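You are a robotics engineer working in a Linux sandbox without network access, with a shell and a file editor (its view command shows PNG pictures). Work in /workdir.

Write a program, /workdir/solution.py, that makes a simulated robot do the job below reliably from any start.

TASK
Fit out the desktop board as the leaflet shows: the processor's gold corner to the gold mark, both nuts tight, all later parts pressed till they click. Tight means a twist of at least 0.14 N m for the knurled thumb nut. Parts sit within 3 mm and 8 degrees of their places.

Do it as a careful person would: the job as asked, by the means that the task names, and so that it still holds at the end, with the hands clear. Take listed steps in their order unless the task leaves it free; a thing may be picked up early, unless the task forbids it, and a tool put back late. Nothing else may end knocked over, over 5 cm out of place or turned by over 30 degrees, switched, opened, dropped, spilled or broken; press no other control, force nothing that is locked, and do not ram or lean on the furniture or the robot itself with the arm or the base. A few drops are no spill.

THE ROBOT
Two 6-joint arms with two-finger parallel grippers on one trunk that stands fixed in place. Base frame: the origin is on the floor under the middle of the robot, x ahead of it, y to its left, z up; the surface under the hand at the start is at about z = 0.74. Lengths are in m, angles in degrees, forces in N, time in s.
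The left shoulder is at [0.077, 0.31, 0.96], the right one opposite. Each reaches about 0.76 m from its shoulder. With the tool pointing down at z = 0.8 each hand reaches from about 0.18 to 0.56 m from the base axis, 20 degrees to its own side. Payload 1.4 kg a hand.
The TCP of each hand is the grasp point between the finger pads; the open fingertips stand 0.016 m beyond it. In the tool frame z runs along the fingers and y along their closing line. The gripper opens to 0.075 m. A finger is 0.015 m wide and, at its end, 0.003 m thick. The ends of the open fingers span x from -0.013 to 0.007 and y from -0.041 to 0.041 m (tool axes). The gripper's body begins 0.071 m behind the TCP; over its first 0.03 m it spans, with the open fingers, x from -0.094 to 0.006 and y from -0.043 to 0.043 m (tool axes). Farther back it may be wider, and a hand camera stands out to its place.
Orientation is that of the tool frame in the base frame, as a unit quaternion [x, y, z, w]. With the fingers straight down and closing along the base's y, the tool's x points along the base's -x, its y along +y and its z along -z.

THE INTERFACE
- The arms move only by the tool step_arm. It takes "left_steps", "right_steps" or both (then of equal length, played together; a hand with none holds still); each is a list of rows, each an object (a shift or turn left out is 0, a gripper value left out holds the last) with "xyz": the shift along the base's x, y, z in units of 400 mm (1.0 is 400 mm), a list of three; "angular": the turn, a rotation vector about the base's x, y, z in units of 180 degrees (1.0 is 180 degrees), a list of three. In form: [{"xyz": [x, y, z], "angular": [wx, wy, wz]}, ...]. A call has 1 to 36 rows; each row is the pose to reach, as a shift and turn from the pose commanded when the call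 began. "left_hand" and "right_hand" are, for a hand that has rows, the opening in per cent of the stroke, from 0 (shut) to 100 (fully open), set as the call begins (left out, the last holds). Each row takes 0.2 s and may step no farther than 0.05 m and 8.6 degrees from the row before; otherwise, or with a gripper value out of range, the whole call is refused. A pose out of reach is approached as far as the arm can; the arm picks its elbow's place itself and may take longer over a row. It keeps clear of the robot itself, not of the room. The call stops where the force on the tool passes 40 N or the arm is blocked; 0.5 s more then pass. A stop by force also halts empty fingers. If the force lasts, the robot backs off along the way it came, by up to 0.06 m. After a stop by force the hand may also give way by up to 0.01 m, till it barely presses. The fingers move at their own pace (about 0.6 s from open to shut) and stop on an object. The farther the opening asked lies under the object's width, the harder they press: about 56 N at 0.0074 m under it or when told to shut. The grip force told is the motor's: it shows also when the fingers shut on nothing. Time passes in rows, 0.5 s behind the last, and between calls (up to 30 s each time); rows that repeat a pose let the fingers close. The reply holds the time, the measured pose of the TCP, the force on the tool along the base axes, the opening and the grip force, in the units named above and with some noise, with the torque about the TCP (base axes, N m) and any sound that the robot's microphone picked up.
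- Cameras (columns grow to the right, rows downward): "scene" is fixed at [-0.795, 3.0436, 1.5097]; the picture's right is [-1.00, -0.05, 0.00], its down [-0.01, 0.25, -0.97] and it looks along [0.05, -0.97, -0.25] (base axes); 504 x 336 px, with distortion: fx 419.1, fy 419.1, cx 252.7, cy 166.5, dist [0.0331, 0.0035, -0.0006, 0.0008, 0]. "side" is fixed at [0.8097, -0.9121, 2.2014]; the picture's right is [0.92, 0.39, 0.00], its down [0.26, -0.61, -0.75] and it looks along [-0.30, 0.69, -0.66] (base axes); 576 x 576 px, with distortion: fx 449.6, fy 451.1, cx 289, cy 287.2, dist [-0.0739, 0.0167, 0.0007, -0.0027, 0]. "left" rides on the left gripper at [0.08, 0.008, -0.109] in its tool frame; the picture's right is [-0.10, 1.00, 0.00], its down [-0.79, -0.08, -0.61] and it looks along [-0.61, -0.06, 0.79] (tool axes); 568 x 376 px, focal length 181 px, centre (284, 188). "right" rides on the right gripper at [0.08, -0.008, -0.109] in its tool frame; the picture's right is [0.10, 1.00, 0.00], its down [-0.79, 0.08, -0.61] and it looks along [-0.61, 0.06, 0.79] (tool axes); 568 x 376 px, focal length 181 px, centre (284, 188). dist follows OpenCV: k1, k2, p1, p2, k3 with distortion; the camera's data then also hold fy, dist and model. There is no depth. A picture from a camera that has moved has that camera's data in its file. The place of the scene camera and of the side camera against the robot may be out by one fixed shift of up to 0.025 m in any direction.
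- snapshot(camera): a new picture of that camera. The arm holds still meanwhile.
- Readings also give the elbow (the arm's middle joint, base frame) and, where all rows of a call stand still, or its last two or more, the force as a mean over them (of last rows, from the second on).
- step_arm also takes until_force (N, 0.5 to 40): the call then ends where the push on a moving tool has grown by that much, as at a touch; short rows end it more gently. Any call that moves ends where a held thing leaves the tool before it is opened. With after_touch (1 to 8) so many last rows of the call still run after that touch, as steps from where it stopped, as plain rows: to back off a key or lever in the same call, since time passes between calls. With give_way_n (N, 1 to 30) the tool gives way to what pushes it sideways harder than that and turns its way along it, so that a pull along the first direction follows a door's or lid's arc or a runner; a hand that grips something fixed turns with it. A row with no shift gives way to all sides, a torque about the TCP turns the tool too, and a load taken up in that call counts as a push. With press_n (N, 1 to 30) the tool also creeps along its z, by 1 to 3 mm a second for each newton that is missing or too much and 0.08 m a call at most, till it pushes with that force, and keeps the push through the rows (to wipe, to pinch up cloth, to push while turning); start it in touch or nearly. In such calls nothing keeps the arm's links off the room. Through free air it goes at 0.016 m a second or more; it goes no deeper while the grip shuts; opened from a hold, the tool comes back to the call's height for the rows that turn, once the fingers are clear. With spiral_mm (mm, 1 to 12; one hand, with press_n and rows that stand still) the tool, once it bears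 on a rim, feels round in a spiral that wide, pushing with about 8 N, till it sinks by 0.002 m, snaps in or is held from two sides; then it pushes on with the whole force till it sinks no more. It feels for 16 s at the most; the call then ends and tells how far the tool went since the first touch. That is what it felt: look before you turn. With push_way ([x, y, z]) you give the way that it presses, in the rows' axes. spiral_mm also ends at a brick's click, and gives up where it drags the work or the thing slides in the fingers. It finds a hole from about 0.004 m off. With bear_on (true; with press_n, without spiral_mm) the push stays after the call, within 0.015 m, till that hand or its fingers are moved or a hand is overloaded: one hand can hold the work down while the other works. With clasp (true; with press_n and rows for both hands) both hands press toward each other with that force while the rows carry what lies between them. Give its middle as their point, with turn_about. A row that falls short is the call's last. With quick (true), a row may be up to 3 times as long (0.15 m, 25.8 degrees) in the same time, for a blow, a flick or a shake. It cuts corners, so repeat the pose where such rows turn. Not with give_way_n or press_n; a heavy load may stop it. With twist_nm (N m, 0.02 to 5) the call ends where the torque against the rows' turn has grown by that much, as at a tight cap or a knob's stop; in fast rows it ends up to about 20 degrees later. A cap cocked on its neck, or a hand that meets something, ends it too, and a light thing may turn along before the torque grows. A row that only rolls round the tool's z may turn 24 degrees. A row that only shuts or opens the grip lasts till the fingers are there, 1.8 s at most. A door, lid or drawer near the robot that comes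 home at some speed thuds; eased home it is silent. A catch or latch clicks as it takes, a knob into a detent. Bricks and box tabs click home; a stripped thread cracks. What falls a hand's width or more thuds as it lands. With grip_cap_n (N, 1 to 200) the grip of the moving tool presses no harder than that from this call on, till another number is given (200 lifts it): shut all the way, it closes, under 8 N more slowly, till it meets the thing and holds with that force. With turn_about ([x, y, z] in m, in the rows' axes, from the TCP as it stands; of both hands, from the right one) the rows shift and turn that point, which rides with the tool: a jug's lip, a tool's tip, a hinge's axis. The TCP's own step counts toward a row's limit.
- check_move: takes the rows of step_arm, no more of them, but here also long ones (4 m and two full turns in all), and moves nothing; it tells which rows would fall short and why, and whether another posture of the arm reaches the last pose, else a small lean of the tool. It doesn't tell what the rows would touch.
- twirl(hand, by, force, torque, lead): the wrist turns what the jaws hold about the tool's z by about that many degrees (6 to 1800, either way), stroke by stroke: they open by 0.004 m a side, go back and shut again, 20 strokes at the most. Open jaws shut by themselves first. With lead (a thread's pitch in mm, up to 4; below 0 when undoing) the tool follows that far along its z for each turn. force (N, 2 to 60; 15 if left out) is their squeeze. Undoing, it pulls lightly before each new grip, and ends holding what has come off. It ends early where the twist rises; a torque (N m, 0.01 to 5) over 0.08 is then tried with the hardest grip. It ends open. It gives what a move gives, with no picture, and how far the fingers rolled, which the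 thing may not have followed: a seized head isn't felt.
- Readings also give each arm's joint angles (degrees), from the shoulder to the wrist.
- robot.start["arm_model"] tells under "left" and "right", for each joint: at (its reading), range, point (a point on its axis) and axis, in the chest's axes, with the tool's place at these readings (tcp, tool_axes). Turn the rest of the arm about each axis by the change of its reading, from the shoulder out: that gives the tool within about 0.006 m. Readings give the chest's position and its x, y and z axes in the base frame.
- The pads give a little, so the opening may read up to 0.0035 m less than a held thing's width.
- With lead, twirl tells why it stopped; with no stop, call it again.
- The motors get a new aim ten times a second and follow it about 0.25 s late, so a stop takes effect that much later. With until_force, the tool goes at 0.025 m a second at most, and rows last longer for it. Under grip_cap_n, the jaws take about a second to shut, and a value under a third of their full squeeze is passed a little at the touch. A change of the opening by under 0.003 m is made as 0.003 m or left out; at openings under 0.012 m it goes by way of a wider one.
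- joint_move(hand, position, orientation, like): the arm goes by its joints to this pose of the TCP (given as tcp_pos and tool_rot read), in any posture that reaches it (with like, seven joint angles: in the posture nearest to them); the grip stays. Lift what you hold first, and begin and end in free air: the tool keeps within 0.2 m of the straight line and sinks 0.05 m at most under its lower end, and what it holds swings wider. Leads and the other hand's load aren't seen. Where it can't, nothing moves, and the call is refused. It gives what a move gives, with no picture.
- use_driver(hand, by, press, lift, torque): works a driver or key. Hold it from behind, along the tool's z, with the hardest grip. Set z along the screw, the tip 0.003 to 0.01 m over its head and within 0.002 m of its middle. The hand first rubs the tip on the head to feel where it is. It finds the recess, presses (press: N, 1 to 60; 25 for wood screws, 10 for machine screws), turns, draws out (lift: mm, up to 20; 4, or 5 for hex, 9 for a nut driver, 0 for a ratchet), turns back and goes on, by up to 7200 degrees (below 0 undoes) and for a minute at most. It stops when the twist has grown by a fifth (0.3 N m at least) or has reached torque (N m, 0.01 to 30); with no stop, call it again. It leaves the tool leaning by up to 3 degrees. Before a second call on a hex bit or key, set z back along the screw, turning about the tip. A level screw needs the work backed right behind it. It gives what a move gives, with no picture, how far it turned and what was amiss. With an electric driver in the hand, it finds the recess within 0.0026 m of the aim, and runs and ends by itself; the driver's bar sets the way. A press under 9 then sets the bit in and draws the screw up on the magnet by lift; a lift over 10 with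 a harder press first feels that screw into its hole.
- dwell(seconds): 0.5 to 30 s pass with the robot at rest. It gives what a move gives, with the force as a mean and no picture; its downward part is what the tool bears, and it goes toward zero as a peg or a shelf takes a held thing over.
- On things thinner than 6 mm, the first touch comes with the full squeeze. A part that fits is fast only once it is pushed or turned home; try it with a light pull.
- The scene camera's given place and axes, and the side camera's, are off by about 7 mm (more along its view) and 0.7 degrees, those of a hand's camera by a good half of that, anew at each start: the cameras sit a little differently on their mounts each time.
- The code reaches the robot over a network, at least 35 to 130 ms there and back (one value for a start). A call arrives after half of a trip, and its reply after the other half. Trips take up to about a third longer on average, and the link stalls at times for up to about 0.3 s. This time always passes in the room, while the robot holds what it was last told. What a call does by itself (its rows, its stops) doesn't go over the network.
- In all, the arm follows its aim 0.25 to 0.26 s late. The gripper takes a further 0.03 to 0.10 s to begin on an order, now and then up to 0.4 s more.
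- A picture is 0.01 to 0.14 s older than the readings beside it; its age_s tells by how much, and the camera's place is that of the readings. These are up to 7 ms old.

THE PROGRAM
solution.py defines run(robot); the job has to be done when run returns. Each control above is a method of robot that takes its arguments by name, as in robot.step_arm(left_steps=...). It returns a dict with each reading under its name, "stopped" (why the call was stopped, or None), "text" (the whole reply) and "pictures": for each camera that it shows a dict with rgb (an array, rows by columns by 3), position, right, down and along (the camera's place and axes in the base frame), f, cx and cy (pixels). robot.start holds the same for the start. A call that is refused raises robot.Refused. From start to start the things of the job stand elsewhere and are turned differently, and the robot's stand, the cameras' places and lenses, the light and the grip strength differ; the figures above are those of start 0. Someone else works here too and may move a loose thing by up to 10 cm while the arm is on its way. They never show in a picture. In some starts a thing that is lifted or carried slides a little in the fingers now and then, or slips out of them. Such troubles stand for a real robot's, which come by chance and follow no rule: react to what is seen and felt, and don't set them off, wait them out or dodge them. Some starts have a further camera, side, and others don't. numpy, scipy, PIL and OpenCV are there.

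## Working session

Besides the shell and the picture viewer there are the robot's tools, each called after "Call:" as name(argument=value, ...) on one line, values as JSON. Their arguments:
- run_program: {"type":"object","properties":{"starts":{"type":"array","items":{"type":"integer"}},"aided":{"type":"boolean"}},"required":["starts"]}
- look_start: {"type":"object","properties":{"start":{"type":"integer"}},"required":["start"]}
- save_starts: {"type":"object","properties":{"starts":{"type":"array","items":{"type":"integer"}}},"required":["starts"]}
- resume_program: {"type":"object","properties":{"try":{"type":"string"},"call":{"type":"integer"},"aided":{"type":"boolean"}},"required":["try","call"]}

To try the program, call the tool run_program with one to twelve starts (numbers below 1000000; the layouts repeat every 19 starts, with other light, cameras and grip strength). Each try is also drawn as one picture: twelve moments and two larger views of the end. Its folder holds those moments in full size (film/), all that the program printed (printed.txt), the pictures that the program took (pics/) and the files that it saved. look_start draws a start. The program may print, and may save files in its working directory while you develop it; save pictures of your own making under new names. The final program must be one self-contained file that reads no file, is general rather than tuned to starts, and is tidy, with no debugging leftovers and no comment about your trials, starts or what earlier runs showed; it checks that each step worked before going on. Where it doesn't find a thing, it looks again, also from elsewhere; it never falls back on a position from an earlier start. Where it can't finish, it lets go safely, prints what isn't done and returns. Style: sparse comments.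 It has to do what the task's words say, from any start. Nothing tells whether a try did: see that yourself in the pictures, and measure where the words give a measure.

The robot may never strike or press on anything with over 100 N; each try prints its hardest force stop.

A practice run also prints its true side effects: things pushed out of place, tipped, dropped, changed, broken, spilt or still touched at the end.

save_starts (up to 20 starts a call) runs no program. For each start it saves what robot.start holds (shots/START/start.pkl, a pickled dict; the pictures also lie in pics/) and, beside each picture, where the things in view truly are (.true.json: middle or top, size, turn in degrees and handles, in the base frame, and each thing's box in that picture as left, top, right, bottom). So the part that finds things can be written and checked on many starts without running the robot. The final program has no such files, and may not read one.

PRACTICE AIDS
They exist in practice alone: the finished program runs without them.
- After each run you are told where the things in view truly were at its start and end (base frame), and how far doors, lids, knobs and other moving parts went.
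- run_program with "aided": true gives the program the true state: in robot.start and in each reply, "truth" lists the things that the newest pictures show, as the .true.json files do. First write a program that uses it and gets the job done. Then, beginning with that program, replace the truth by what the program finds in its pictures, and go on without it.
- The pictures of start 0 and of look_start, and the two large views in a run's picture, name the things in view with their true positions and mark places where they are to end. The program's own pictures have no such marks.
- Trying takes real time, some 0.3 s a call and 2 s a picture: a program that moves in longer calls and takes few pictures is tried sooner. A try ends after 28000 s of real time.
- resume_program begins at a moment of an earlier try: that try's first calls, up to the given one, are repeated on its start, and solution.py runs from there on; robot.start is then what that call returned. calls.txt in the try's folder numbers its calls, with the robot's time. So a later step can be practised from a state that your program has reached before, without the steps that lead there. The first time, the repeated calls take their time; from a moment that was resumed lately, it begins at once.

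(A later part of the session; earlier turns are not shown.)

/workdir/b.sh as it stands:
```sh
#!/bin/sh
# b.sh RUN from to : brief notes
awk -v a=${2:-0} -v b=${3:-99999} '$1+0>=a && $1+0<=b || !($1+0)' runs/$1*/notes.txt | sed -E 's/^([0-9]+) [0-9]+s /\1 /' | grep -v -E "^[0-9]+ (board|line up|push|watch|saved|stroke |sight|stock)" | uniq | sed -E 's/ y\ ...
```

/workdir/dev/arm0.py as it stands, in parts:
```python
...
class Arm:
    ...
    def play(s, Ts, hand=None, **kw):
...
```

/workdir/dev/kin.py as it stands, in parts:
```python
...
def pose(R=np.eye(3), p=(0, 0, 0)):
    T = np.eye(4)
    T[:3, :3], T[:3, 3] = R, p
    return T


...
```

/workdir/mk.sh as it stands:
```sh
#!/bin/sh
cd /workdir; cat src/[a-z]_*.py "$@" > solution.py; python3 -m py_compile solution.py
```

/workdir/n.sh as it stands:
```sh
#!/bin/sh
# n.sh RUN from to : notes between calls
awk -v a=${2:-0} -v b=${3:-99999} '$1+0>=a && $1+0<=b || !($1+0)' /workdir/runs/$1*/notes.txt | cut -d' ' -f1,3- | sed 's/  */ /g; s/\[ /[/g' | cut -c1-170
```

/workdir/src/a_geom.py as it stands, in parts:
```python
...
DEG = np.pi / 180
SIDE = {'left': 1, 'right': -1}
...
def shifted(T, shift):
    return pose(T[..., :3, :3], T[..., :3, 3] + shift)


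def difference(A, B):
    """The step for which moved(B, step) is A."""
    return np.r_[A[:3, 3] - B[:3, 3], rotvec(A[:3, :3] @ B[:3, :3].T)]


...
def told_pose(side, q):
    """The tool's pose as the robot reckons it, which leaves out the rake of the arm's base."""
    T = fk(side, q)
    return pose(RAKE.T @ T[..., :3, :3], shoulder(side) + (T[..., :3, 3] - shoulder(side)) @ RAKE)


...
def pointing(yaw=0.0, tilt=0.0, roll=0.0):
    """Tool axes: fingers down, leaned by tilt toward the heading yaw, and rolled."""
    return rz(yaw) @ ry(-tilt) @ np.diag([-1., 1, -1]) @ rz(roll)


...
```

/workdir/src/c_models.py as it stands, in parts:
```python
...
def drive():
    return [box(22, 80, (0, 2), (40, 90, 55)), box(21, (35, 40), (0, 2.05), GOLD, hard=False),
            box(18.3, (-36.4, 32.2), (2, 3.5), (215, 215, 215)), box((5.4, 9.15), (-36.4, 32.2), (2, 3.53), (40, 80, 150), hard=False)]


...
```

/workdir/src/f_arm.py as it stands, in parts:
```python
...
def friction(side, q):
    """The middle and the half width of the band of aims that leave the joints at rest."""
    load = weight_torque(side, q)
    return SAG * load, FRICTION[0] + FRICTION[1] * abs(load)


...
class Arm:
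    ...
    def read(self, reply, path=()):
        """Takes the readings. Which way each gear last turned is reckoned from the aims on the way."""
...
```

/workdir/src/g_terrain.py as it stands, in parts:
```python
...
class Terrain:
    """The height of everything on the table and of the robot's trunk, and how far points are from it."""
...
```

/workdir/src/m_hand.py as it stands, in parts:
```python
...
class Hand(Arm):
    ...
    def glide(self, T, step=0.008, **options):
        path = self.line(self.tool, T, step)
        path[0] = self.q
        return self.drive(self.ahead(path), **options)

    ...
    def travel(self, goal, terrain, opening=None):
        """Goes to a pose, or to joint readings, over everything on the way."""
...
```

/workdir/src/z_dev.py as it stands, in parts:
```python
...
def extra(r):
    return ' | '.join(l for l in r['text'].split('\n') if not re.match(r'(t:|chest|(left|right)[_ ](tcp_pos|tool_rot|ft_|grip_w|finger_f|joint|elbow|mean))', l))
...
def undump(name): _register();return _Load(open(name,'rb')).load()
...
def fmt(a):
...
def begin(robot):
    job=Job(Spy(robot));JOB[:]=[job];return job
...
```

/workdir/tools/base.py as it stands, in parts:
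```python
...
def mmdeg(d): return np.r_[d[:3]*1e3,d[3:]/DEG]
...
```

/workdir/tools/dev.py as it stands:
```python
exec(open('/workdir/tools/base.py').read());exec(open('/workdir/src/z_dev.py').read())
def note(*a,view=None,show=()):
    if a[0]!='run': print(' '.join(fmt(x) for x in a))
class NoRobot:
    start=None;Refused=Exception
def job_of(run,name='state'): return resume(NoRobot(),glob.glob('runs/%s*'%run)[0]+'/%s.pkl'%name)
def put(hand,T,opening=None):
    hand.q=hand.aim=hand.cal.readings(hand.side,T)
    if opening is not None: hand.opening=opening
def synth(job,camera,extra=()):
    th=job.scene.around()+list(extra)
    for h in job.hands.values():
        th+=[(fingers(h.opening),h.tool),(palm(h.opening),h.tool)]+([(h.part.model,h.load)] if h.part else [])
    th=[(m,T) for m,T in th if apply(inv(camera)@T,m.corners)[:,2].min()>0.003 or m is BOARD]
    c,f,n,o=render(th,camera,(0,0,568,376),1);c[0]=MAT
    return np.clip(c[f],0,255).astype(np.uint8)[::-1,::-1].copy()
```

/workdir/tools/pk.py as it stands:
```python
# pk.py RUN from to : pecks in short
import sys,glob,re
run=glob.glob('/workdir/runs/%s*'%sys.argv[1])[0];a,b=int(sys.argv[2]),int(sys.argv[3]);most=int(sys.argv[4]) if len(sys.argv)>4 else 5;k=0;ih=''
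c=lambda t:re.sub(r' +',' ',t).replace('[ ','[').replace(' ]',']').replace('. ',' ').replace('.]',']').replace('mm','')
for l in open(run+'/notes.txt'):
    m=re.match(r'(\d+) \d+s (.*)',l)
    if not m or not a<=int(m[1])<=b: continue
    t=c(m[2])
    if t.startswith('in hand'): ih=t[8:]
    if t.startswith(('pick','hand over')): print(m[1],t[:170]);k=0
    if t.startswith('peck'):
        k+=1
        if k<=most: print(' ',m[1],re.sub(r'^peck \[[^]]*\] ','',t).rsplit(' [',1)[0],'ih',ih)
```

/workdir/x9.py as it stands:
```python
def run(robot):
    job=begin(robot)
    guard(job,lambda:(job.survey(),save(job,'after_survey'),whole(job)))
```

```bash
cd /workdir && B() { echo "== $1"; ./b.sh 037_start$1 $2 $3 | sed -E 's/examine ([a-z ]+)\(\(([^)]*)\).*\) at/ex \2 at/' | cut -c1-200; }; B 38 217 262; B 44 472 505; B 47 1173 1205; B 40 1574 1600; B 39 1160 1190; B 49 1124 1145; B 40 1338 1385
```

```text
== 38
217 ===== square heat sink 0
220 ex 0.95 0.97 0.73 at[710 305 739] z[0.02 -0.01 1. ]
220 plan 14.92 True
220 pick square heat sink left at[719 304 761] z[0.62 -0.07 -0.78] 36.0mm 52.0mm 11.9mm
223 ag0.00/0.00/0.0 226 ex 0.93 0.98 0.74 at[710 306 739] z[0.02 -0.01 1. ]
226 plan 19.36 True
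226 pick square heat sink left at[718 305 755] z[0.62 -0.08 -0.78] 36.0mm 52.0mm 17.8mm
228 !! stopped in row 26  at 40 N 
229 STUCK the left arm met something on its way
232 ex 0.89 0.98 0.69 at[710 305 738] z[0.02 -0.01 1. ]
232 plan 19.29 True
232 pick square heat sink left at[718 304 760] z[0.62 -0.08 -0.78] 36.0mm 52.0mm 11.8mm
235 ag0.00/0.00/0.0 238 ex 0.89 0.97 0.71 at[709 308 738] z[0.02 -0. 1. ]
238 plan 14.90 True
238 pick square heat sink left at[718 307 760] z[0.62 -0.08 -0.78] 36.0mm 52.0mm 11.7mm
241 ag0.00/0.00/0.0 244 ex 0.85 0.98 0.71 at[710 307 739] z[0.01 -0.01 1. ]
244 plan 23 True
244 pick square heat sink left at[718 306 761] z[0.63 -0.07 -0.77] 36.0mm 52.0mm 11.4mm
247 ag0.00/0.00/0.0 250 ex 0.94 0.97 0.72 at[710 307 739] z[0.02 -0.01 1. ]
250 plan 27 True
250 pick square heat sink left at[718 306 761] z[0.63 -0.08 -0.78] 36.0mm 52.0mm 11.6mm
253 ag0.00/0.00/0.0 256 ex 0.91 0.97 0.72 at[710 307 739] z[0.03 -0. 1. ]
256 plan 31 True
256 pick square heat sink left at[718 306 761] z[0.62 -0.08 -0.78] 36.0mm 52.0mm 11.9mm
259 ag0.00/0.00/0.0 259 STUCK the square heat sink could not be picked up
262 refind at[792 30 740] z[0. 0. 1.]
== 44
472 ===== square heat sink 0
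475 ex 0.94 0.98 0.73 at[660 240 741] z[0. -0.01 1. ]
475 plan 14.90 False
475 pick square heat sink left at[653 238 766] z[0.55 0.16 -0.82] 36.0mm 52.0mm 20.0mm
478 ag0.00/0.00/0.0 481 ex 0.92 0.97 0.70 at[660 240 741] z[-0. -0. 1.]
481 plan 17.46 True
481 pick square heat sink left at[669 242 764] z[0.55 0.16 -0.82] 36.0mm 52.0mm 10.7mm
484 ag0.00/0.00/0.0 487 ex 0.94 0.98 0.71 at[660 240 741] z[0. 0. 1.]
487 plan 18.83 False
487 pick square heat sink left at[653 238 766] z[0.55 0.15 -0.82] 36.0mm 52.0mm 20.0mm
490 ag0.00/0.00/0.0 493 ex 0.91 0.98 0.69 at[661 240 741] z[-0. 0. 1.]
493 plan 22 True
493 pick square heat sink left at[669 243 764] z[0.56 0.15 -0.82] 36.0mm 52.0mm 10.8mm
496 ag0.00/0.00/0.0 499 ex 0.91 0.98 0.71 at[661 240 741] z[-0.01 0. 1. ]
499 plan 23 False
499 pick square heat sink left at[653 238 766] z[0.56 0.15 -0.82] 36.0mm 52.0mm 20.0mm
502 ag0.00/0.00/0.0 502 STUCK the square heat sink could not be picked up
505 refind None
== 47
1173 EXC Budget()
1173 FAILED long heat sink
1173 ===== clock cell 0
1176 ex 0.43 0.54 1 at[559 129 745] z[-0. -0. 1.]
1179 ex 0.57 0.81 1 at[565 127 745] z[-0.03 0.01 1. ]
1179 plan 2.08 False
1179 pick clock cell left at[563 135 770] z[0.06 -0.65 -0.76] 3.2mm 19.2mm 13.7mm
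1182 ag0.11/0.80/0.8 1185 ex 0.52 0.56 1 at[565 127 746] z[-0.04 0.01 1. ]
1185 plan 5.88 False
1185 pick clock cell left at[564 125 773] z[0.06 -0.35 -0.93] 3.2mm 19.2mm 12.0mm
1189 ag0.28/0.55/1.0 1192 ex 0.89 0.59 1 at[565 127 746] z[-0.04 0.01 1. ]
1192 plan 5.85 False
1192 pick clock cell left at[564 136 770] z[0.06 -0.65 -0.76] 3.2mm 19.2mm 13.7mm
1195 ag0.11/0.82/0.8 1198 ex 0.45 0.64 1 at[566 128 746] z[-0.05 0.01 1. ]
1198 plan 7.06 False
1198 pick clock cell left at[564 137 774] z[0.06 -0.27 -0.96] 3.2mm 19.2mm 11.9mm
1202 ag0.76/0.73/1.0 [4.7-1.-11. 1205 ag0.40/0.52/1.0! 
== 40
1574 ===== memory stick 0
1577 gone long heat sink [0.44 0.16 0.76]
1577 gone start button [0.32 0.25 0.75]
1577 ex -40.4mm 63.1mm 1 at[399 298 746] z[-0. -0. 1.]
1580 ex -0.11 0.11 1 at[400 299 746] z[0. -0. 1.]
1585 pad [135.2 -68.1 0.5 -0. 0. -15.7]
1587 ex -32.1mm 0.19 1 at[547 251 746] z[0. -0. 1.]
1589 ex 0.09 0.19 1 at[542 261 746] z[-0.04 0. 1. ]
1589 refind at[617 284 749] z[0.99 0.15 0. ]
1591 ex 0.92 0.38 0.58 at[608 283 755] z[0.98 0.09 -0.16]
1591 plan inf False
1591 pick memory stick left at[621 286 769] z[0.24 -0.03 -0.97] 69.2mm 75.0mm 14.4mm
1593 ag0.88/0.42/0.9! [1.33.1-15.6]mm 1596 ag0.76/0.56/0.9! [23.92.7-6.9]mm 1599 ag0.83/0.44/0.9! [-5.96.3-15.3]mm 
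== 39
1160 ===== stick drive 0
1163 ex 1.14 0.90 1 at[484 -302 754] z[0.01 -0. 1. ]
1163 plan inf False
1163 pick stick drive right at[484 -301 767] z[0. 0. -1.] 25.3mm 41.3mm 8.8mm
1166 ag1.03/0.90/1.0 [-2.5-3.3-1.7]mm 1169 ag1.08/0.93/1.0 [-0.9-2.9-1.1]mm 1171 shut 21.0mm [25.3]mm 57
1174 lay down at[388 -188 740] z[0. 0. 1.] at[381 -192 744] z[0.03 -0.01 1. ]
1179 ex 1.10 0.95 0.60 at[381 -193 740] z[-0.02 0.01 1. ]
1179 plan inf False
1179 pick stick drive right at[381 -194 758] z[0. 0. -1.] 33.3mm 49.3mm 8.0mm
1182 ag1.04/0.96/1.0 [3.33.3-1.9]mm 1185 ag1.06/0.97/1.0 [1.82.3-0.2]mm 1188 ag1.08/0.97/1.0 [0.30.7-1.1]mm 1190 shut 0.00 [33.3]mm 39
== 49
1124 ex -59.9mm 0.81 0.18 at[453 377 742] z[0.98 0.2 -0. ]
1124 refind at[391 202 740] z[0. 0. 1.]
1124 STUCK the clock cell was not found
1124 FAILED clock cell
1124 ===== stick drive 0
1127 ex 1.15 0.94 1 at[524 -281 753] z[0. 0. 1.]
1127 plan inf False
1127 pick stick drive right at[524 -280 766] z[0. -0. -1.] 32.7mm 48.7mm 8.9mm
1130 ag1.07/0.93/1.0 [-0.82.-1.6]mm 1133 ag1.05/0.92/1.0 [-0.70.7-0.3]mm 1135 shut 21.3mm [32.7]mm 52
1138 lay down at[411 -334 745] z[0. 0. 1.] at[411 -335 753] z[0.01 -0.01 1. ]
1143 ex 1.00 0.82 0.60 at[412 -335 747] z[-0.03 0.02 1. ]
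1143 plan inf False
1143 pick stick drive right at[412 -334 767] z[0. 0. -1.] 43.8mm 59.8mm 8.0mm
== 40
1338 ===== clock cell 0
1341 ex 0.75 0.65 1 at[553 187 745] z[-0. -0. 1.]
1341 plan 0.91 False
1341 pick clock cell left at[553 193 768] z[0.01 -0.42 -0.91] 3.2mm 19.2mm 15.5mm
1342 !! left hand : row 2 (row 2: joint 4 at its end (1 is at the shoulder); short by 0.007 m and 0.0 degrees)
1346 ag0.79/0.80/1.0 [-0.40.20.2]mm 1348 shut 9.0mm [3.2]mm 57
1353 ex 0.64 0.70 1 at[555 187 745] z[-0.01 -0. 1. ]
1353 plan 1.06 False
1353 pick clock cell left at[554 188 770] z[0.02 -0.17 -0.99] 3.2mm 19.2mm 14.0mm
1357 ag0.93/0.90/1.0 [-0.66.4-0.2]mm 1360 ag0.87/0.75/1.0 [-1.30.85.2]mm 1363 ag0.56/0.57/1.0 [0.6-2.70. 1365 shut 9.0mm [3.2]mm 57
1370 ex 0.73 0.77 1 at[555 190 745] z[-0.01 -0.01 1. ]
1370 plan 1.88 False
1370 pick clock cell left at[555 182 769] z[0. 0.35 -0.94] 3.2mm 19.2mm 15.2mm
1373 ag0.57/0.64/1.0! [-1.63.6-2. 1376 ag0.65/0.71/1.0! [1.7-1.43.1]mm 1379 ag0.61/0.46/1.0 [1.0.43.4]mm 1382 ag0.60/0.50/1.0 [-1.15.1-1.9]mm 1385 ag0.57/0.67/1.0! 
```

```bash
cd /workdir && for x in "40 414 811" "43 320 507" "43 520 730" "44 1200 1436" "48 1256 1492" "39 1286 1523" "44 1436 1672" "48 1492 1729"; do set -- $x; echo "== $1"; python3 tools/pk.py 037_start$1 $2 $3 4 | cut -c1-140; done
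```

```text
== 40
417 pick thumb nut left at[657 86 759] z[0.66 -0.26 -0.7] y[0.37 0.93 0] 19.5 35.5 23.0
  452 14.4 [2.8 -2.9 15 -0.6 0.1 0.7] ih 0.75/0.69/1.0 [0.7 -0 -1.7 -0.4 -0.8 -0.7]
  471 14.6 [6.6 -1.6 15.1 -0.6 -0.5 1] ih 0.78/0.70/1.0 [0.3 -0 -1 -0.3 -1 0]
  488 14.1 [8.3 -3.5 14.2 -0.7 -1.1 -0.3] ih 0.79/0.70/1.0 [0.3 0.2 -0.9 0 -0.9 0.8]
  505 13.6 [5.5 -2.1 15 -1.1 -1.3 -0] ih 0.76/0.67/1.0 [0.3 -0.1 -1 -0.1 -0.7 0.9]
== 43
323 pick thumb nut right at[633 -230 758] z[0.5 0.1 -0.86] y[-0.19 0.98 -0] 19.5 35.5 24.7
  349 15.2 [0.5 1.4 15.2 -0.2 -0.2 -0.6] ih 0.56/0.69/1.0 [-0.7 0.2 -0.6 -0.7 -0.1 0.3]
  359 15.2 [1.1 1.6 14.9 -0.2 -0.7 0.7] ih 0.58/0.66/0.9 [-1.1 -0.1 -0.1 -0.8 -0.3 -0.5]
  369 15.1 [1.7 0.3 15.3 0 -0 -0.4] ih 0.62/0.71/0.9 [-0.5 -0 -0.8 -0.8 -0.1 -0.1]
  380 15.2 [-1 0.5 15.6 0.5 -0.2 0.1] ih 0.62/0.69/1.0 [-0.3 0.1 -1.3 -0.9 -0.6 0.1]
== 43
523 pick fan right at[650 -293 758] z[0.58 0.04 -0.82] y[-0.06 1 0] 58.0 74.0 16.8
  549 2.4 [0 0.3 2.6 0.1 -0 0.4] ih 0.83/0.75/0.9 [-0.5 -0.3 -1.4 0.1 -0.6 1]
  560 1.9 [0 0.3 2.6 -0.1 -0.3 0.2] ih 0.83/0.73/0.9 [-0.5 -0.2 -1.4 0 -0.6 0.9]
  571 2.5 [-0.1 0.1 2.3 -0.4 0.2 -0.1] ih 0.78/0.73/0.9 [-0.5 -0.2 -1.3 0 -0.5 1]
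  590 3.5 [-1 1.6 3.6 0.2 0.1 -0] ih 0.79/0.74/1.0 [-0.5 -0.2 -1.3 0 -0.6 1]
== 44
1203 pick stick drive right at[425 -311 769] z[-0 0.25 -0.97] y[-1 -0 -0] 22.0 38.0 8.4
  1235 9.3 [12.3 3.8 8.8 -0.4 -2.1 0.3] ih 0.90/0.81/1.0 [0.3 -0 0.4 -0 0.3 -0.1]
  1252 9.2 [13.2 3.6 8.6 -0.1 -1.7 -0] ih 0.91/0.81/1.0 [0.4 0.1 0.6 -0.7 0.4 -0]
  1269 8.4 [12.2 3.6 8.3 0.2 -2.3 -0.4] ih 0.93/0.82/1.0 [0.3 0 0.9 -0.4 0.3 0]
  1286 8.3 [10.9 4 8.2 0.3 -1.8 -0.2] ih 0.89/0.81/1.0 [0.5 0 0.8 -0.5 0.3 0]
== 48
1259 pick stick drive right at[407 -306 768] z[-0 0 -1] y[1 0.09 -0] 22.0 38.0 8.6
  1288 7.8 [-5.4 -3.6 7.7 -0.3 0.6 -0.3] ih 0.92/0.86/1.0 [-2.1 -0 0.9 -0.8 -0.8 -0.1]
  1305 7.8 [-5.7 -2.7 7.4 -0.3 0.8 -0] ih 0.90/0.85/1.0 [-2.2 -0 0.9 -0.6 -0.9 -0.1]
  1322 7.5 [-4.1 -3.2 7.5 -0.2 0.6 -0.1] ih 0.94/0.86/1.0 [-2.2 -0 0.6 -0.5 -1.1 -0.1]
  1339 7.6 [-5.3 -3.5 7.4 -0.2 0.4 -0.3] ih 0.92/0.84/1.0 [-2.3 -0 0.5 -0.7 -1.2 -0.1]
== 39
1289 pick drive heat sink right at[480 -404 767] z[-0.07 -0.72 -0.69] y[1 -0.01 -0.08] 22.0 33.2 19.1
  1318 3.4 [-5.1 -0.7 3.3 -0.8 0.3 -0.3] ih 0.78/0.71/1.0 [0.4 -0.4 0.2 1.1 0.7 -0.5]
  1335 3.0 [-4.2 -3.4 1.4 -1.2 -0.4 -0.4] ih 0.79/0.69/1.0 [0.2 -0.6 0.2 1.8 1.3 -1.1]
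  1352 3.3 [-4.3 -2.1 4.4 0.9 0.6 0] ih 0.74/0.69/1.0 [-0.9 -0.5 0.1 1.5 0.5 -1.1]
  1369 4.0 [-6.8 -3 2.7 -0.9 -0 -2.1] ih 0.76/0.70/1.0! [0.7 -1.9 -1.5 3.8 0.8 -0.4]
== 44
1439 pick drive heat sink right at[427 -422 772] z[0 0.26 -0.97] y[-1 0 -0] 22.0 38.0 17.2
  1471 4.7 [11.9 -0.3 4.6 -1.5 -1.6 -0.3] ih 0.64/0.63/1.0 [2.4 0 1 -0.2 -0.6 -0.3]
  1488 6.0 [12.2 1.3 5.1 -2 -2.1 -0.3] ih 0.66/0.65/1.0 [3.2 -0.1 0.2 -0 1.2 -0.2]
  1505 6.0 [13.2 3.7 4 -0.9 -2.1 -0.2] ih 0.69/0.65/1.0 [2.4 0.1 1.5 0 2.2 -0.4]
  1522 7.6 [11.4 1.1 4.9 -1.7 -1.8 -0.4] ih 0.64/0.66/1.0! [4.4 0 2.4 -0 4.1 -0.5]
== 48
1494 pick drive heat sink right at[419 -416 765] z[0 -0.08 -1] y[-0.99 -0.11 0.01] 22.0 38.0 16.2
  1526 3.3 [-5.2 -1.8 2.6 1.3 -0.1 -1.1] ih 0.63/0.45/1.0! [2.4 -0 -1.9 0 3.2 0.2]
  1543 2.9 [-4.3 -2.6 2.7 0.2 0.7 -0.3] ih 0.59/0.44/1.0 [-0 0.4 -0.2 0.1 -0.1 -0]
  1560 3.0 [-4.1 -1.9 3.4 1 0.1 -0.3] ih 0.55/0.41/1.0 [0.3 0 -1.1 -0.1 1.1 0.1]
  1577 3.7 [-4.1 -1.7 2.8 0.6 0.9 -0] ih 0.58/0.41/1.0 [0.2 0.1 -0.6 0.5 1.8 0.1]
```

```bash
cd /workdir && ./n.sh 037_start44 1207 1236 | grep -v "board\|in hand" | cut -c1-200 | head -24; ./n.sh 037_start48 1263 1289 | grep -v "board\|in hand" | cut -c1-200 | head -20;  ./n.sh 037_start40 425 453 | grep -v "board\|in hand" | cut -c1-200 | head -20; cat src/f_arm.py | sed -n 1,103p
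```

```text
1207 arrive [2.6 -4.1 2.2]mm
1209 again 1.02/0.87/1.0 [-0.5 -1.8 0.7 0.1 0.2 -0.2]
1210 arrive [-0. -6.8 0.4]mm
1212 again 0.97/0.87/1.0 [-0.5 -2.1 0.8 0.1 0.1 -0.1]
1213 arrive [0.1 -0.8 1.3]mm
1214 shut 21.1mm [22.]mm 57
1216 next [0.92] 0.92 False
1217 watch at[418 -45 849] z[0.42 -0.7 -0.58] y[0.25 -0.52 0.81]
1221 line up [5.7 1.2]mm 2.2mm
1222 line up [6.1 1.7]mm 4.1mm
1223 line up [6.1 1.8]mm 6.5mm
1224 line up [5.1 1.2]mm 7.1mm
1225 line up [4.6 1.2]mm 7.6mm
1226 line up [4.9 2.4]mm 10.7mm
1227 line up [5.3 2.9]mm 10.9mm
1228 line up [5.2 2. ]mm 9.3mm
1229 line up [5.5 2.2]mm 9.3mm
1230 line up [5.6 2.6]mm 10.4mm
1235 peck [0. 0. 0.]mm 9.3mm [12.3 3.8 8.8 -0.4 -2.1 0.3] [7.7 2.9 12.4]
1263 arrive [-1.5 -3.9 -3.5]mm
1265 again 1.00/0.83/1.0 [-0.7 1.2 0.6 0.7 0.1 -0. ]
1266 arrive [0.7 -4.8 0.4]mm
1267 shut 21.2mm [22.]mm 52
1269 next [3.56] 3.56 False
1270 watch at[537 90 925] z[0.09 -0.93 -0.35] y[0.89 -0.08 0.45]
1274 line up [-4.6 -3.3]mm 4.9mm
1275 line up [-5.4 -0.9]mm 3.3mm
1276 line up [-6.3 -2.2]mm 1.9mm
1277 line up [-5.9 -2. ]mm 0.8mm
1278 line up [-5.6 -0.7]mm 1.1mm
1279 line up [-6.4 -2.5]mm 0.6mm
1280 line up [-6. -2.4]mm 0.5mm
1281 line up [-6.1 -3.2]mm 0.4mm
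1282 line up [-6.1 -2.6]mm 0.6mm
1283 line up [-6.3 -2.8]mm 0.4mm
1288 peck [0. 0. 0.]mm 7.8mm [-5.4 -3.6 7.7 -0.3 0.6 -0.3] [-5.8 -2.3 14.1]
426 again 0.95/0.98/1.0 [3.5 -0.8 2.5 0. 0.2 -0.1]
427 arrive [-0.3 1.1 3.2]mm
429 again 0.95/0.97/1.0 [2.6 -0.3 2. 0.1 0. 0. ]
430 arrive [0.2 0.5 2.4]mm
431 shut 18.6mm [19.5]mm 57
433 next [0.18] 0.18 False
434 watch at[373 -39 808] z[0.06 0.19 -0.98] y[-0.41 -0.89 -0.2 ]
438 line up [4. 0.]mm -0.2mm
439 line up [5.1 -1.6]mm 2.5mm
440 line up [3. -0.]mm 2.9mm
441 line up [3.7 -0.3]mm 5.4mm
442 line up [3.1 0.5]mm 5.4mm
443 line up [3.2 -0.5]mm 6.3mm
444 line up [3.7 -1.2]mm 6.7mm
445 line up [3. -1.5]mm 6.7mm
446 line up [3.6 -1.6]mm 7.1mm
447 line up [2.9 -0.8]mm 8.1mm
452 peck [0. 0. 0.]mm 14.4mm [2.8 -2.9 15. -0.6 0.1 0.7] [4.2 -1.2 12. ]

# ---------------------------------------------------------------- driving the arms

FRICTION = DEG * np.array([[0.38, 0.485, 0.28, 0.75, 0.64, 0.66], [0, 0.091, 0.131, 0.29, 0, 0]])
SAG = -DEG * np.array([0, 0.016, 0.041, 0.15, 1, 0])
STIFFNESS = np.array([66, 66, 66, 30, 9, 9.])


def friction(side, q):
    """The middle and the half width of the band of aims that leave the joints at rest."""
    load = weight_torque(side, q)
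    return SAG * load, FRICTION[0] + FRICTION[1] * abs(load)


def read_pose(reply, side):
    return pose(Rotation.from_quat(reply[side + '_tool_rot']).as_matrix(), reply[side + '_tcp_pos'])


def nominal_mount(side):
    s = SIDE[side]
    axes = [[-0.0976 * s, -0.78687, -0.60936], [0.99523, -0.0769 * s, -0.0601 * s], [0.00043 * s, -0.61231, 0.79062]]
    return pose(Rotation.from_matrix(axes).as_matrix(), (0.08, 0.008 * s, -0.109))


def read_angles(reply, side):
    """The joint readings, sharpened by the finer reading of the tool's position."""
    a, s = np.array(reply[side + '_joint angles']) * DEG, SIDE[side]
    q = np.array([-s * a[0], a[1], a[3] - np.pi / 2, a[4], s * (a[5] - np.pi / 2), -s * a[6]])
    J = jacobian(side, q)[:3]
    return q + J.T @ np.linalg.solve(J @ J.T + 0.01 * np.eye(3), reply[side + '_tcp_pos'] - told_pose(side, q)[:3, 3])


class Arm:
    """One arm in the terms of its own readings: what it was told, and where it has got to."""

    BACKLASH = 0.15 * DEG

    def __init__(self, robot, side):
        self.robot, self.side = robot, side
        self.q = self.aim = read_angles(robot.start, side)
        self.lag, self.clicks, self.other = np.zeros(6), 0, None
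        self.read(robot.start)

    def take(self, reply, path=()):
        """Takes a reply. A click counts one up, and a pop, with which a part comes out again, one down."""
        for sounds in re.findall('heard:(.*)', reply['text']):
            self.clicks += len(re.findall('click|snap', sounds)) - sounds.count('pop')
        self.read(reply, path)
        self.other.read(reply)

    def read(self, reply, path=()):
        """Takes the readings. Which way each gear last turned is reckoned from the aims on the way."""
        q, last = read_angles(reply, self.side), self.q
        sag, band = friction(self.side, q)
        for aim in list(path) + [None]:
            now = q if aim is None else np.clip(last, aim - sag - band, aim - sag + band)
            if aim is None and len(path):
                now = np.where(abs(now - last) < 0.7 * DEG, np.where((now - last) * self.lag < 0, last, now), now)
            self.lag, last = np.clip(self.lag + (now - last) / self.BACKLASH, -1, 1), now
        self.q, self.reply = q, reply
        self.opening, self.force = reply[self.side + '_grip_width'], np.array(reply[self.side + '_ft_force'])

    def ramp(self, start, goal, pace=1.0):
        """Joint angles from start to goal in steps that one row allows."""
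        ends = fk(self.side, np.linspace(start, goal, 9))
        length = norm(np.diff(ends[:, :3, 3], axis=0)).max() / 0.042
        angle = norm(rotvec(ends[1:, :3, :3] @ ends[:-1, :3, :3].transpose(0, 2, 1))).max() / (7.5 * DEG)
        rows = max(1, int(np.ceil(8 * max(length, angle, abs(goal - start).max() / (8 * 9 * DEG)) / pace)))
        return list(np.linspace(start, goal, rows + 1)[1:])

    def play(self, path, opening=None, rest=2, **options):
        """Follows aims, and rests at the last so that the slow wrist arrives."""
        path = list(path) + [path[-1]] * rest
        for first in range(0, len(path), 36):
            part = np.array(path[first:first + 36])
            base = told_pose(self.side, self.aim)
            steps = [difference(T, base) for T in told_pose(self.side, part)]
            call = {self.side + '_steps': [{'xyz': list(s[:3] / 0.4), 'angular': list(s[3:] / np.pi)} for s in steps]}
            if opening is not None:
                call[self.side + '_hand'] = float(np.clip(opening / 0.075 * 100, 0, 100))
            reply = self.robot.step_arm(**call, **options)
            self.take(reply, part)
            self.aim, self.peak = part[-1], self.force
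            if 'out of reach' in reply['text']:
                reply['stopped'] = reply['stopped'] or 'out of reach'
            if reply['stopped'] or 'press_n' in options:
                self.stay()
                break
        return reply

    def stay(self):
        """Makes the present pose the commanded one, which is unknown after a stop or a press."""
        position, orientation, like = [self.reply[self.side + key] for key in ('_tcp_pos', '_tool_rot', '_joint angles')]
        self.aim = self.q
        try:
            self.take(self.robot.joint_move(hand=self.side, position=position, orientation=orientation, like=like))
        except self.robot.Refused:
            pass

    def picture(self):
        shot = self.robot.snapshot(camera=self.side)['pictures'][self.side]
        return View(self.side, shot['rgb'], self.q, self.lag, self.opening)
```

```bash
cd /workdir && cat > /tmp/t.py <<'E'
exec(open('/workdir/tools/dev.py').read())
for run,name,n0 in(('037_start44','stick drive',0),('037_start40','thumb nut',0)):
    R=undump('runs/%s/runs.pkl'%run);print(run,len(R))
    idx=[i for i,r in enumerate(R) if r[5]==name][n0:n0+7]
    for i in [idx[0]-3,idx[0]-2,idx[0]-1]+idx:
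        side,goal,q,s,aim,_=R[i];print(side[0],(goal/DEG).round(0),'err',((q-goal)/DEG).round(1),fmt(s),'aim',((aim-goal)/DEG).round(1))
for run in('037_start40','037_start44','037_start49'):
    R=undump('runs/%s/runs.pkl'%run)
    for side in SIDE:
        E=np.array([(r[2]-r[1])/DEG for r in R if r[0]==side]);print(run,side,len(E),'med abs',np.median(abs(E),0).round(2),'90%',np.percentile(abs(E),90,0).round(2))
E
python3 /tmp/t.py; grep -n "LOW\b.*=" src/a_geom.py; sed -n '/^def ik/,/^def jacobian/p' src/a_geom.py
```

```text
037_start44 498
r [ -3.  36.  17.  39.  14. -88.] err [-0.2  1.8 -2.4  1.7 -0.1 -1.4] -++-+- aim [-0.4  1.1  0.6 -0.8  0.7 -0.7]
r [ -2.  36.  17.  39.  14. -87.] err [ 0.   0.9 -1.5  0.3  0.1 -1. ] -++-+- aim [-0.3  0.4  1.4 -1.5  0.8  0. ]
r [ -2.  36.  17.  39.  14. -88.] err [ 0.   0.8 -1.1  1.   0.1 -0.6] -++-+- aim [-0.3  0.1  1.9 -1.6  0.7  0.4]
r [ 23.  63. -37.  59.  14. -62.] err [-0.2  2.5 -4.5  2.6  0.5 -1.8] +++--- aim [ 0.4  1.4  0.7 -0.8 -0.6 -0.7]
r [ 23.  63. -37.  59.  14. -62.] err [-0.2  1.8 -3.5  1.5  0.4 -0.9] +++--- aim [ 0.5  0.7  1.5 -1.6 -0.8  0.1]
r [ 23.  63. -37.  59.  14. -62.] err [-0.2  1.1 -2.8  0.9  0.3 -0.9] +++--- aim [ 0.6  0.2  2.  -2.1 -0.9  0.4]
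r [ 23.  63. -37.  59.  14. -62.] err [-0.   1.1 -2.8  1.1 -0.1 -0.4] +++--- aim [ 0.6 -0.1  2.4 -2.3 -1.   0.6]
r [ 23.  63. -37.  59.  14. -62.] err [-0.1  0.6 -2.   0.6  0.2 -0.4] +++--- aim [ 0.6 -0.4  2.7 -2.6 -0.9  0.7]
r [ 23.  63. -37.  59.  14. -62.] err [-0.   0.3 -2.   0.3  0.2 -0.3] +++--- aim [ 0.6 -0.5  2.7 -2.7 -1.   0.8]
r [ 23.  63. -37.  59.  14. -62.] err [ 0.1  0.1 -1.8 -0.   0.  -0.2] +++--- aim [ 0.6 -0.6  2.7 -2.8 -1.   0.9]
037_start40 798
l [-20.  68. -31.   7.  -1.   1.] err [ 0.2  0.8 -1.   0.1 -0.4  0.4] -++-++ aim [-0.5  0.9  1.5 -2.   1.   0.1]
l [-20.  68. -31.   8.  -2.   1.] err [ 0.1  1.  -1.7  0.6 -0.2  0.3] -++-++ aim [-0.5  0.6  1.9 -2.   1.2 -0. ]
l [-20.  68. -30.   7.  -1.   1.] err [ 0.   0.7 -1.   0.2  0.   0.1] -++-++ aim [-0.6  0.4  2.3 -2.2  1.2 -0.1]
l [-25.  62. -36.  69. -45.  98.] err [ 0.3  2.2 -3.2  2.2 -0.3  1.6] +++--+ aim [ 0.4  1.4  0.7 -0.8 -1.   0.7]
l [-25.  62. -36.  69. -45.  98.] err [-0.   1.4 -2.5  0.9  0.3  0.5] +++--+ aim [ 0.2  0.6  1.5 -1.5 -0.8 -0.1]
l [-25.  62. -36.  69. -45.  98.] err [ 0.1  1.3 -2.4  1.6  0.3  1. ] +++--+ aim [ 0.2  0.2  2.  -1.8 -0.9 -0.3]
l [-25.  62. -36.  69. -45.  98.] err [ 0.1  0.5 -1.5  0.4  0.2  0.1] +++--+ aim [ 0.2 -0.1  2.3 -2.2 -1.  -0.5]
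l [-25.  62. -36.  69. -45.  98.] err [ 0.1  0.7 -1.9  1.1  0.2  0.3] +++--+ aim [ 0.2 -0.3  2.7 -2.3 -1.1 -0.5]
l [-25.  62. -36.  69. -45.  98.] err [ 0.1  0.2 -1.1  0.2  0.1  0.1] +++--+ aim [ 0.2 -0.5  2.7 -2.6 -1.1 -0.6]
l [-25.  62. -36.  69. -45.  98.] err [ 0.1  0.1 -1.1 -0.1 -0.   0. ] +++--+ aim [ 0.1 -0.5  2.7 -2.6 -1.1 -0.6]
037_start40 left 461 med abs [0.07 0.58 1.47 0.35 0.12 0.2 ] 90% [0.26 1.62 2.74 1.06 0.59 0.65]
037_start40 right 337 med abs [0.07 0.22 0.59 0.26 0.13 0.1 ] 90% [0.17 0.75 1.63 1.02 0.34 0.26]
037_start44 left 79 med abs [0.06 0.18 0.19 0.32 0.13 0.14] 90% [0.42 0.58 0.7  0.88 0.43 1.03]
037_start44 right 419 med abs [0.06 0.48 2.04 0.53 0.12 0.13] 90% [0.19 1.25 3.39 2.45 0.37 0.71]
037_start49 left 112 med abs [0.08 0.42 0.29 0.66 0.18 0.11] 90% [0.24 1.08 1.18 1.63 0.6  0.28]
037_start49 right 235 med abs [0.1  0.35 0.57 0.59 0.17 0.17] 90% [0.35 1.52 2.85 3.13 0.7  0.53]
92:LOW = np.array([-140, -88, -60, -88, -88, -118]) * DEG
def ik(side, T, error=np.zeros(6)):
    """Joint angles, and how far their readings are from the nearest limit, which is negative out of reach."""
    R = RAKE.T @ T[..., :3, :3] @ TOOL.T
    w = (T[..., :3, 3] - shoulder(side)) @ RAKE - R @ LINKS[5]
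    base = np.arctan2(w[..., 1], w[..., 0])
    R = rz(-base) @ R
    pitch = np.arctan2(-R[..., 2, 0], R[..., 0, 0])
    x = np.hypot(w[..., 0], w[..., 1]) - LINKS[0, 0] - LINKS[3, 0] * np.cos(pitch)
    z = w[..., 2] + LINKS[3, 0] * np.sin(pitch)
    a, b = norm(LINKS[1]), norm(LINKS[2])
    cosine = (x * x + z * z - a * a - b * b) / (2 * a * b)
    bend = np.arccos(np.clip(cosine, -1, 1))
    upper = np.arctan2(x, z) - np.arctan2(b * np.sin(bend), a + b * np.cos(bend))
    straight = np.arctan2(LINKS[2, 0], LINKS[2, 2])
    elbow = bend - straight
    q = np.stack([base, upper, elbow, pitch - upper - elbow, np.arcsin(np.clip(R[..., 1, 0], -1, 1)),
                  np.arctan2(-R[..., 1, 2], R[..., 1, 1])], -1)
    room = np.minimum(q - error - LOW, HIGH + error - q)
    room[..., 2] = np.minimum(np.cos(LOW[2] + error[2] + straight) - cosine, HIGH[2] + error[2] - elbow)
    return q, room.min(-1)


def pointing(yaw=0.0, tilt=0.0, roll=0.0):
    """Tool axes: fingers down, leaned by tilt toward the heading yaw, and rolled."""
    return rz(yaw) @ ry(-tilt) @ np.diag([-1., 1, -1]) @ rz(roll)


def weight_torque(side, q):
    T, origins, axes = chain(side, q)
    centres = np.array([origins[1:3].mean(0), origins[2:4].mean(0), 0.3 * origins[3] + 0.7 * origins[4],
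                        apply(T, np.array([-0.044, 0, -0.15])), apply(T, np.array([-0.035, 0, -0.09]))])
    weights = -9.81 * np.array([1.4, 1.0, 0.45, 0.4, 0.65])[:, None] * Z
    return np.array([axes[j] @ np.cross(centres - origins[j], weights)[max(0, j - 1):].sum(0) for j in range(6)])
```

```bash
cd /workdir && cat > /tmp/t.py <<'E'
exec(open('/workdir/tools/dev.py').read())
for run in('037_start40','037_start44','037_start49'):
    R=undump('runs/%s/runs.pkl'%run)
    for side in SIDE:
        out=[];name='';cur=[]
        for r in R+[(side,)*5+('end',)]:
            if r[0]!=side: continue
            if r[5] and r[5]!=name:
                if cur: out.append('%s%s'%(name[:4],str(np.median(cur,0)[:3].round().astype(int)).replace('  ',' ').replace('[ ','[')))
                name,cur=r[5],[]
            if r[5] and r[5]!='end':
                s_,goal,q,sg,aim,_=r;sag,band=friction(side,q)
                cur.append(mmdeg(difference(told_pose(side,q),told_pose(side,aim-sag-sg*band))))
        print(run[-2:],side,' '.join(out))
E
python3 /tmp/t.py; for s in 44 40; do grep '!!' runs/037_start$s/notes.txt | grep -v "torque\|heard" | cut -d' ' -f1,4- | cut -c1-230 | head -12; done
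```

```text
40 left thum[4 0 -4] squa[4 1 -3] long[9 1 -7] secu[1 -3 12]
40 right proc[0 0 -2] sock[-1 0 -4] cool[-3 -2 -6] long[2 1 5] stic[0 1 -5] driv[-1 0 -3] buzz[16 8 42] wire[3 2 -3] netw[2 1 -4] vide[-7 -4 -12]
44 left long[-1 0 -1] cloc[0 0 0] memo[-1 1 -1] buzz[3 5 1]
44 right proc[0 0 -1] sock[1 -1 -2] cool[-1 2 -4] thum[0 1 0] fan[5 0 -3] long[6 2 4] stic[6 0 -2] driv[5 0 -3] secu[7 -2 -1] star[-2 -1 -2] wire[-1 2 0] netw[0 1 0]
49 left squa[1 1 -1] buzz[1 0 1]
49 right proc[-2 0 -2] sock[-2 0 -2] cool[-6 -1 -8] thum[0 0 -1] long[1 -2 2] memo[2 -2 1] wire[-1  2 -10] vide[-7 -1 -20]
1827 stopped in row 8 (right hand): the arm was blocked
1861 stopped in row 14 (right hand): the force on the tool passed its limit at 40 N (the readings are from after the stop)
2042 stopped in row 3 (left hand): the arm was blocked
2199 right hand out of reach, approached as far as the arm can: row 8 (row 8: joint 6 at its end (1 is at the shoulder); short by 0.008 m and 1.0 degrees)
2201 right hand out of reach, approached as far as the arm can: row 7 (row 7: joint 6 at its end (1 is at the shoulder); short by 0.007 m and 1.0 degrees)
2203 right hand out of reach, approached as far as the arm can: row 7 (row 7: joint 6 at its end (1 is at the shoulder); short by 0.008 m and 1.0 degrees)
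2205 right hand out of reach, approached as far as the arm can: row 6 (row 6: joint 6 at its end (1 is at the shoulder); short by 0.008 m and 1.0 degrees)
2207 right hand out of reach, approached as far as the arm can: row 4 (row 4: joint 6 at its end (1 is at the shoulder); short by 0.012 m and 1.0 degrees)
2209 right hand out of reach, approached as far as the arm can: row 4 (row 4: joint 6 at its end (1 is at the shoulder); short by 0.009 m and 1.0 degrees)
2211 right hand out of reach, approached as far as the arm can: row 4 (row 4: joint 6 at its end (1 is at the shoulder); short by 0.012 m and 1.0 degrees)
2213 right hand out of reach, approached as far as the arm can: row 3 (row 3: joint 6 at its end (1 is at the shoulder); short by 0.009 m and 1.0 degrees)
2215 right hand out of reach, approached as far as the arm can: row 4 (row 4: joint 6 at its end (1 is at the shoulder); short by 0.012 m and 1.0 degrees)
346 stopped in row 8 (right hand): the force on the tool passed its limit at 40 N (the readings are from after the stop)
1108 stopped in row 16 (right hand): the force on the tool passed its limit at 40 N (the readings are from after the stop)
1110 stopped in row 6 (right hand): the force on the tool passed its limit at 40 N (the readings are from after the stop)
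1342 left hand out of reach, approached as far as the arm can: row 2 (row 2: joint 4 at its end (1 is at the shoulder); short by 0.007 m and 0.0 degrees)
1390 stopped in row 29 (left hand): the held thing left the tool
1522 stopped in row 8 (right hand): the arm was blocked (hand on something outside)
2426 left hand out of reach, approached as far as the arm can: row 2 (row 2: joint 4 at its end (1 is at the shoulder); short by 0.011 m and 0.0 degrees)
2428 stopped in row 17 (left hand): the force on the tool passed its limit at 40 N (the readings are from after the stop)
2919 left hand out of reach, approached as far as the arm can: row 1 (row 1: the arm can't take that pose from this posture; short by 0.0 m and 3.0 degrees)
```

```bash
cd /workdir && sed -n '1,4p;424,438p' runs/037_start44/calls.txt | cut -c1-200; ./n.sh 037_start44 424 438 | grep -v board | cut -c1-200; cat > /tmp/t.py <<'E'
exec(open('/workdir/tools/dev.py').read())
SH,LG=undump('runs/034_start8/log.pkl')
k=0
for i,(n,name,kw,r) in enumerate(LG):
    if name=='joint_move':
        s=kw['hand'];p=LG[i-1][3]
        print(n,s[0],'moved',((np.array(r[s+'_tcp_pos'])-kw['position'])*1e3).round(1),'dt',round(r['t']-p['t'],1),r['stopped'],'|',extra(r)[:110],'| before:',extra(p)[:130]);k+=1
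        if k>7: break
E
python3 /tmp/t.py
```

```text
1 2.1 s step_arm
2 4.8 s step_arm
3 4.8 s snapshot
4 9.9 s step_arm
424 1191.6 s step_arm
425 1191.7 s snapshot
426 1195.8 s step_arm
427 1197.3 s step_arm
428 1198.5 s step_arm
429 1199.3 s joint_move
430 1201.1 s step_arm
431 1202.5 s step_arm
432 1204.3 s step_arm
433 1205.1 s joint_move
434 1206.7 s step_arm
435 1208.7 s step_arm
436 1214.2 s step_arm
437 1218.1 s step_arm
438 1218.2 s snapshot
428 !! stopped in row 3 (left hand): the torque grew by the amount asked
429 stroke [1.8 0.1 -0.1]mm 17.9mm 4.90 -41 6.17
432 !! stopped in row 4 (left hand): the torque grew by the amount asked
433 stroke [-0.2 -1.1 1.9]mm 17.7mm 14.47 -33 6.21
435 saved after_thumb_nut cpu 108
435 ===== fan 0
438 gone buzzer [0.58 -0.29 0.75]
438 examine fan ((1.03 0.81 0.78) (0.96 0.93 0.59)) at[517 -365 741] z[0. -0.01 1. ] y[-0.26 0.96 0.01]
438 plan 0.32 False
438 pick fan right at[517 -365 757] z[-0. 0.01 -1. ] y[0.96 0.26 -0. ] 58.0mm 74.0mm 17.0mmTraceback (most recent call last):
  File "/tmp/t.py", line 2, in <module>
    SH,LG=undump('runs/034_start8/log.pkl')
          ~~~~~~^^^^^^^^^^^^^^^^^^^^^^^^^^^
  File "<string>", line 32, in undump
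FileNotFoundError: [Errno 2] No such file or directory: 'runs/034_start8/log.pkl'
```

```bash
cd /workdir && cat > x12.py <<'E'
def run(robot):
    job=begin(robot);L,R=job.hands['left'],job.hands['right'];rb=L.robot
    def probe(tag):
        out=[]
        for h in(L,R):
            t=robot.check_move(**{h.side+'_steps':[{'xyz':[2.2,0,0]},{'xyz':[0,0,2.2]}]})['text']
            out.append((re.findall(r'short by ([\d.]+)',t),(told_pose(h.side,h.aim)[[0,2],3]*1e3).round(1),(told_pose(h.side,h.q)[[0,2],3]*1e3).round(1)))
        print(tag,*out)
        return t
    def lag(h):
        h.drive([h.aim+DEG*np.array([0,8,3,0,0,0])]);h.drive([h.aim-DEG*np.array([0,8,3,0,0,0])])
    print(probe('start')[:300])
    lag(L);lag(R);probe('lagged')
    R.stay();probe('R.stay')
    lag(L);lag(R);probe('lagged')
    R.play([R.aim]*2,press_n=3,push_way=[0,0,-1]);probe('R.press+stay')
    R.travel(pose(pointing(0,0),(0.3,-0.13,0.82)),Terrain([],0.76));lag(L);probe('lagged')
    stay=R.stay;R.stay=lambda:None
    r=R.glide(shifted(R.tool,-0.08*Z),until_force=8);print(extra(r));probe('R.stop')
    stay();probe('R.stay')
    R.glide(shifted(R.tool,0.08*Z));probe('up')
E
./mk.sh x12.py
```

```text
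(no output)
```

Call:
run_program(starts=[44])

```text
start 44: the program ran to its end; ended at 29 s after 35 calls; force stops 0; side effects: none; picture: runs/038_start44/film.png
truly, at the start (base frame, m): desktop processor middle [0.345, -0.293, 0.756], turned -90.0 degrees; socket frame middle [0.352, -0.42, 0.757], turned -90.0 degrees; finned cooler middle [0.325, -0.126, 0.757], turned 84.0 degrees; knurled thumb nut middle [0.575, -0.282, 0.752], turned 156.0 degrees; knurled thumb nut middle [0.651, -0.232, 0.752], turned -140.0 degrees; cooler fan middle [0.518, -0.364, 0.747], turned 105.0 degrees; red memory stick middle [0.388, 0.291, 0.763], turned -90.0 degrees; red memory stick middle [0.388, 0.245, 0.763], turned -90.0 degrees; stick drive middle [0.425, -0.309, 0.755], turned -90.0 degrees; drive heat sink middle [0.428, -0.419, 0.758], turned -90.0 degrees; long heat sink middle [0.641, -0.305, 0.747], turned -134.0 degrees; long heat sink middle [0.289, 0.153, 0.75], turned 24.0 degrees; square heat sink middle [0.661, 0.24, 0.747], turned 16.0 degrees; twin fan video card middle [0.601, 0.211, 0.781], turned -90.0 degrees; fast network card middle [0.417, 0.15, 0.75], turned 174.0 degrees; wireless module middle [0.395, 0.097, 0.748], turned -164.0 degrees
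truly, at the end (base frame, m): desktop processor middle [0.345, -0.293, 0.756], turned -90.0 degrees; socket frame middle [0.352, -0.42, 0.757], turned -90.0 degrees; finned cooler middle [0.325, -0.126, 0.757], turned 84.0 degrees; knurled thumb nut middle [0.575, -0.282, 0.752], turned 156.0 degrees; knurled thumb nut middle [0.651, -0.232, 0.752], turned -140.0 degrees; cooler fan middle [0.518, -0.364, 0.747], turned 105.0 degrees; red memory stick middle [0.388, 0.291, 0.763], turned -90.0 degrees; red memory stick middle [0.388, 0.245, 0.763], turned -90.0 degrees; stick drive middle [0.425, -0.309, 0.755], turned -90.0 degrees; drive heat sink middle [0.428, -0.419, 0.758], turned -90.0 degrees; long heat sink middle [0.641, -0.305, 0.747], turned -134.0 degrees; long heat sink middle [0.289, 0.153, 0.75], turned 24.0 degrees; square heat sink middle [0.661, 0.24, 0.747], turned 16.0 degrees; twin fan video card middle [0.601, 0.211, 0.781], turned -90.0 degrees; fast network card middle [0.417, 0.15, 0.75], turned 174.0 degrees; wireless module middle [0.395, 0.097, 0.748], turned -164.0 degrees
start (['0.73'], array([290. , 968.9]), array([290. , 968.9])) (['0.807'], array([ 321.5, 1010.1]), array([ 321.5, 1010.1]))
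right hand would fall short: row 1, 2 (row 1: joint 4 at its end (1 is at the shoulder); short by 0.807 m and 0.0 degrees; no clear posture reaches the last pose from here)
lagged (['0.73'], array([290. , 968.9]), array([286.1, 963.3])) (['0.807'], array([ 321.5, 1010.1]), array([ 319.1, 1004.3]))
R.stay (['0.73'], array([290. , 968.9]), array([286.2, 963.4])) (['0.808'], array([ 319.1, 1004.3]), array([ 319.1, 1004.2]))
lagged (['0.73'], array([290. , 968.9]), array([287.4, 963.9])) (['0.808'], array([ 319.1, 1004.3]), array([317.3, 998.3]))
R.press+stay (['0.73'], array([290. , 968.9]), array([287.5, 964.1])) (['0.796'], array([319.4, 994. ]), array([319.9, 993.6]))
lagged (['0.73'], array([290. , 968.9]), array([288.2, 963.6])) (['0.665'], array([293.9, 812.9]), array([298.5, 819. ]))
stopped in row 10 (right hand): the force on the tool changed by as much as was asked; the commanded pose now lies on the row's line, as far along as the tool got
R.stop (['0.731'], array([290. , 968.9]), array([288.3, 963.7])) (['0.656'], array([295.1, 731.7]), array([297.6, 756.7]))
R.stay (['0.731'], array([290. , 968.9]), array([288.3, 963.6])) (['0.656'], array([297.6, 756.7]), array([297.4, 756.9]))
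up (['0.731'], array([290. , 968.9]), array([288.3, 963.6])) (['0.671'], array([305.8, 846.8]), array([298.4, 837.3]))
```

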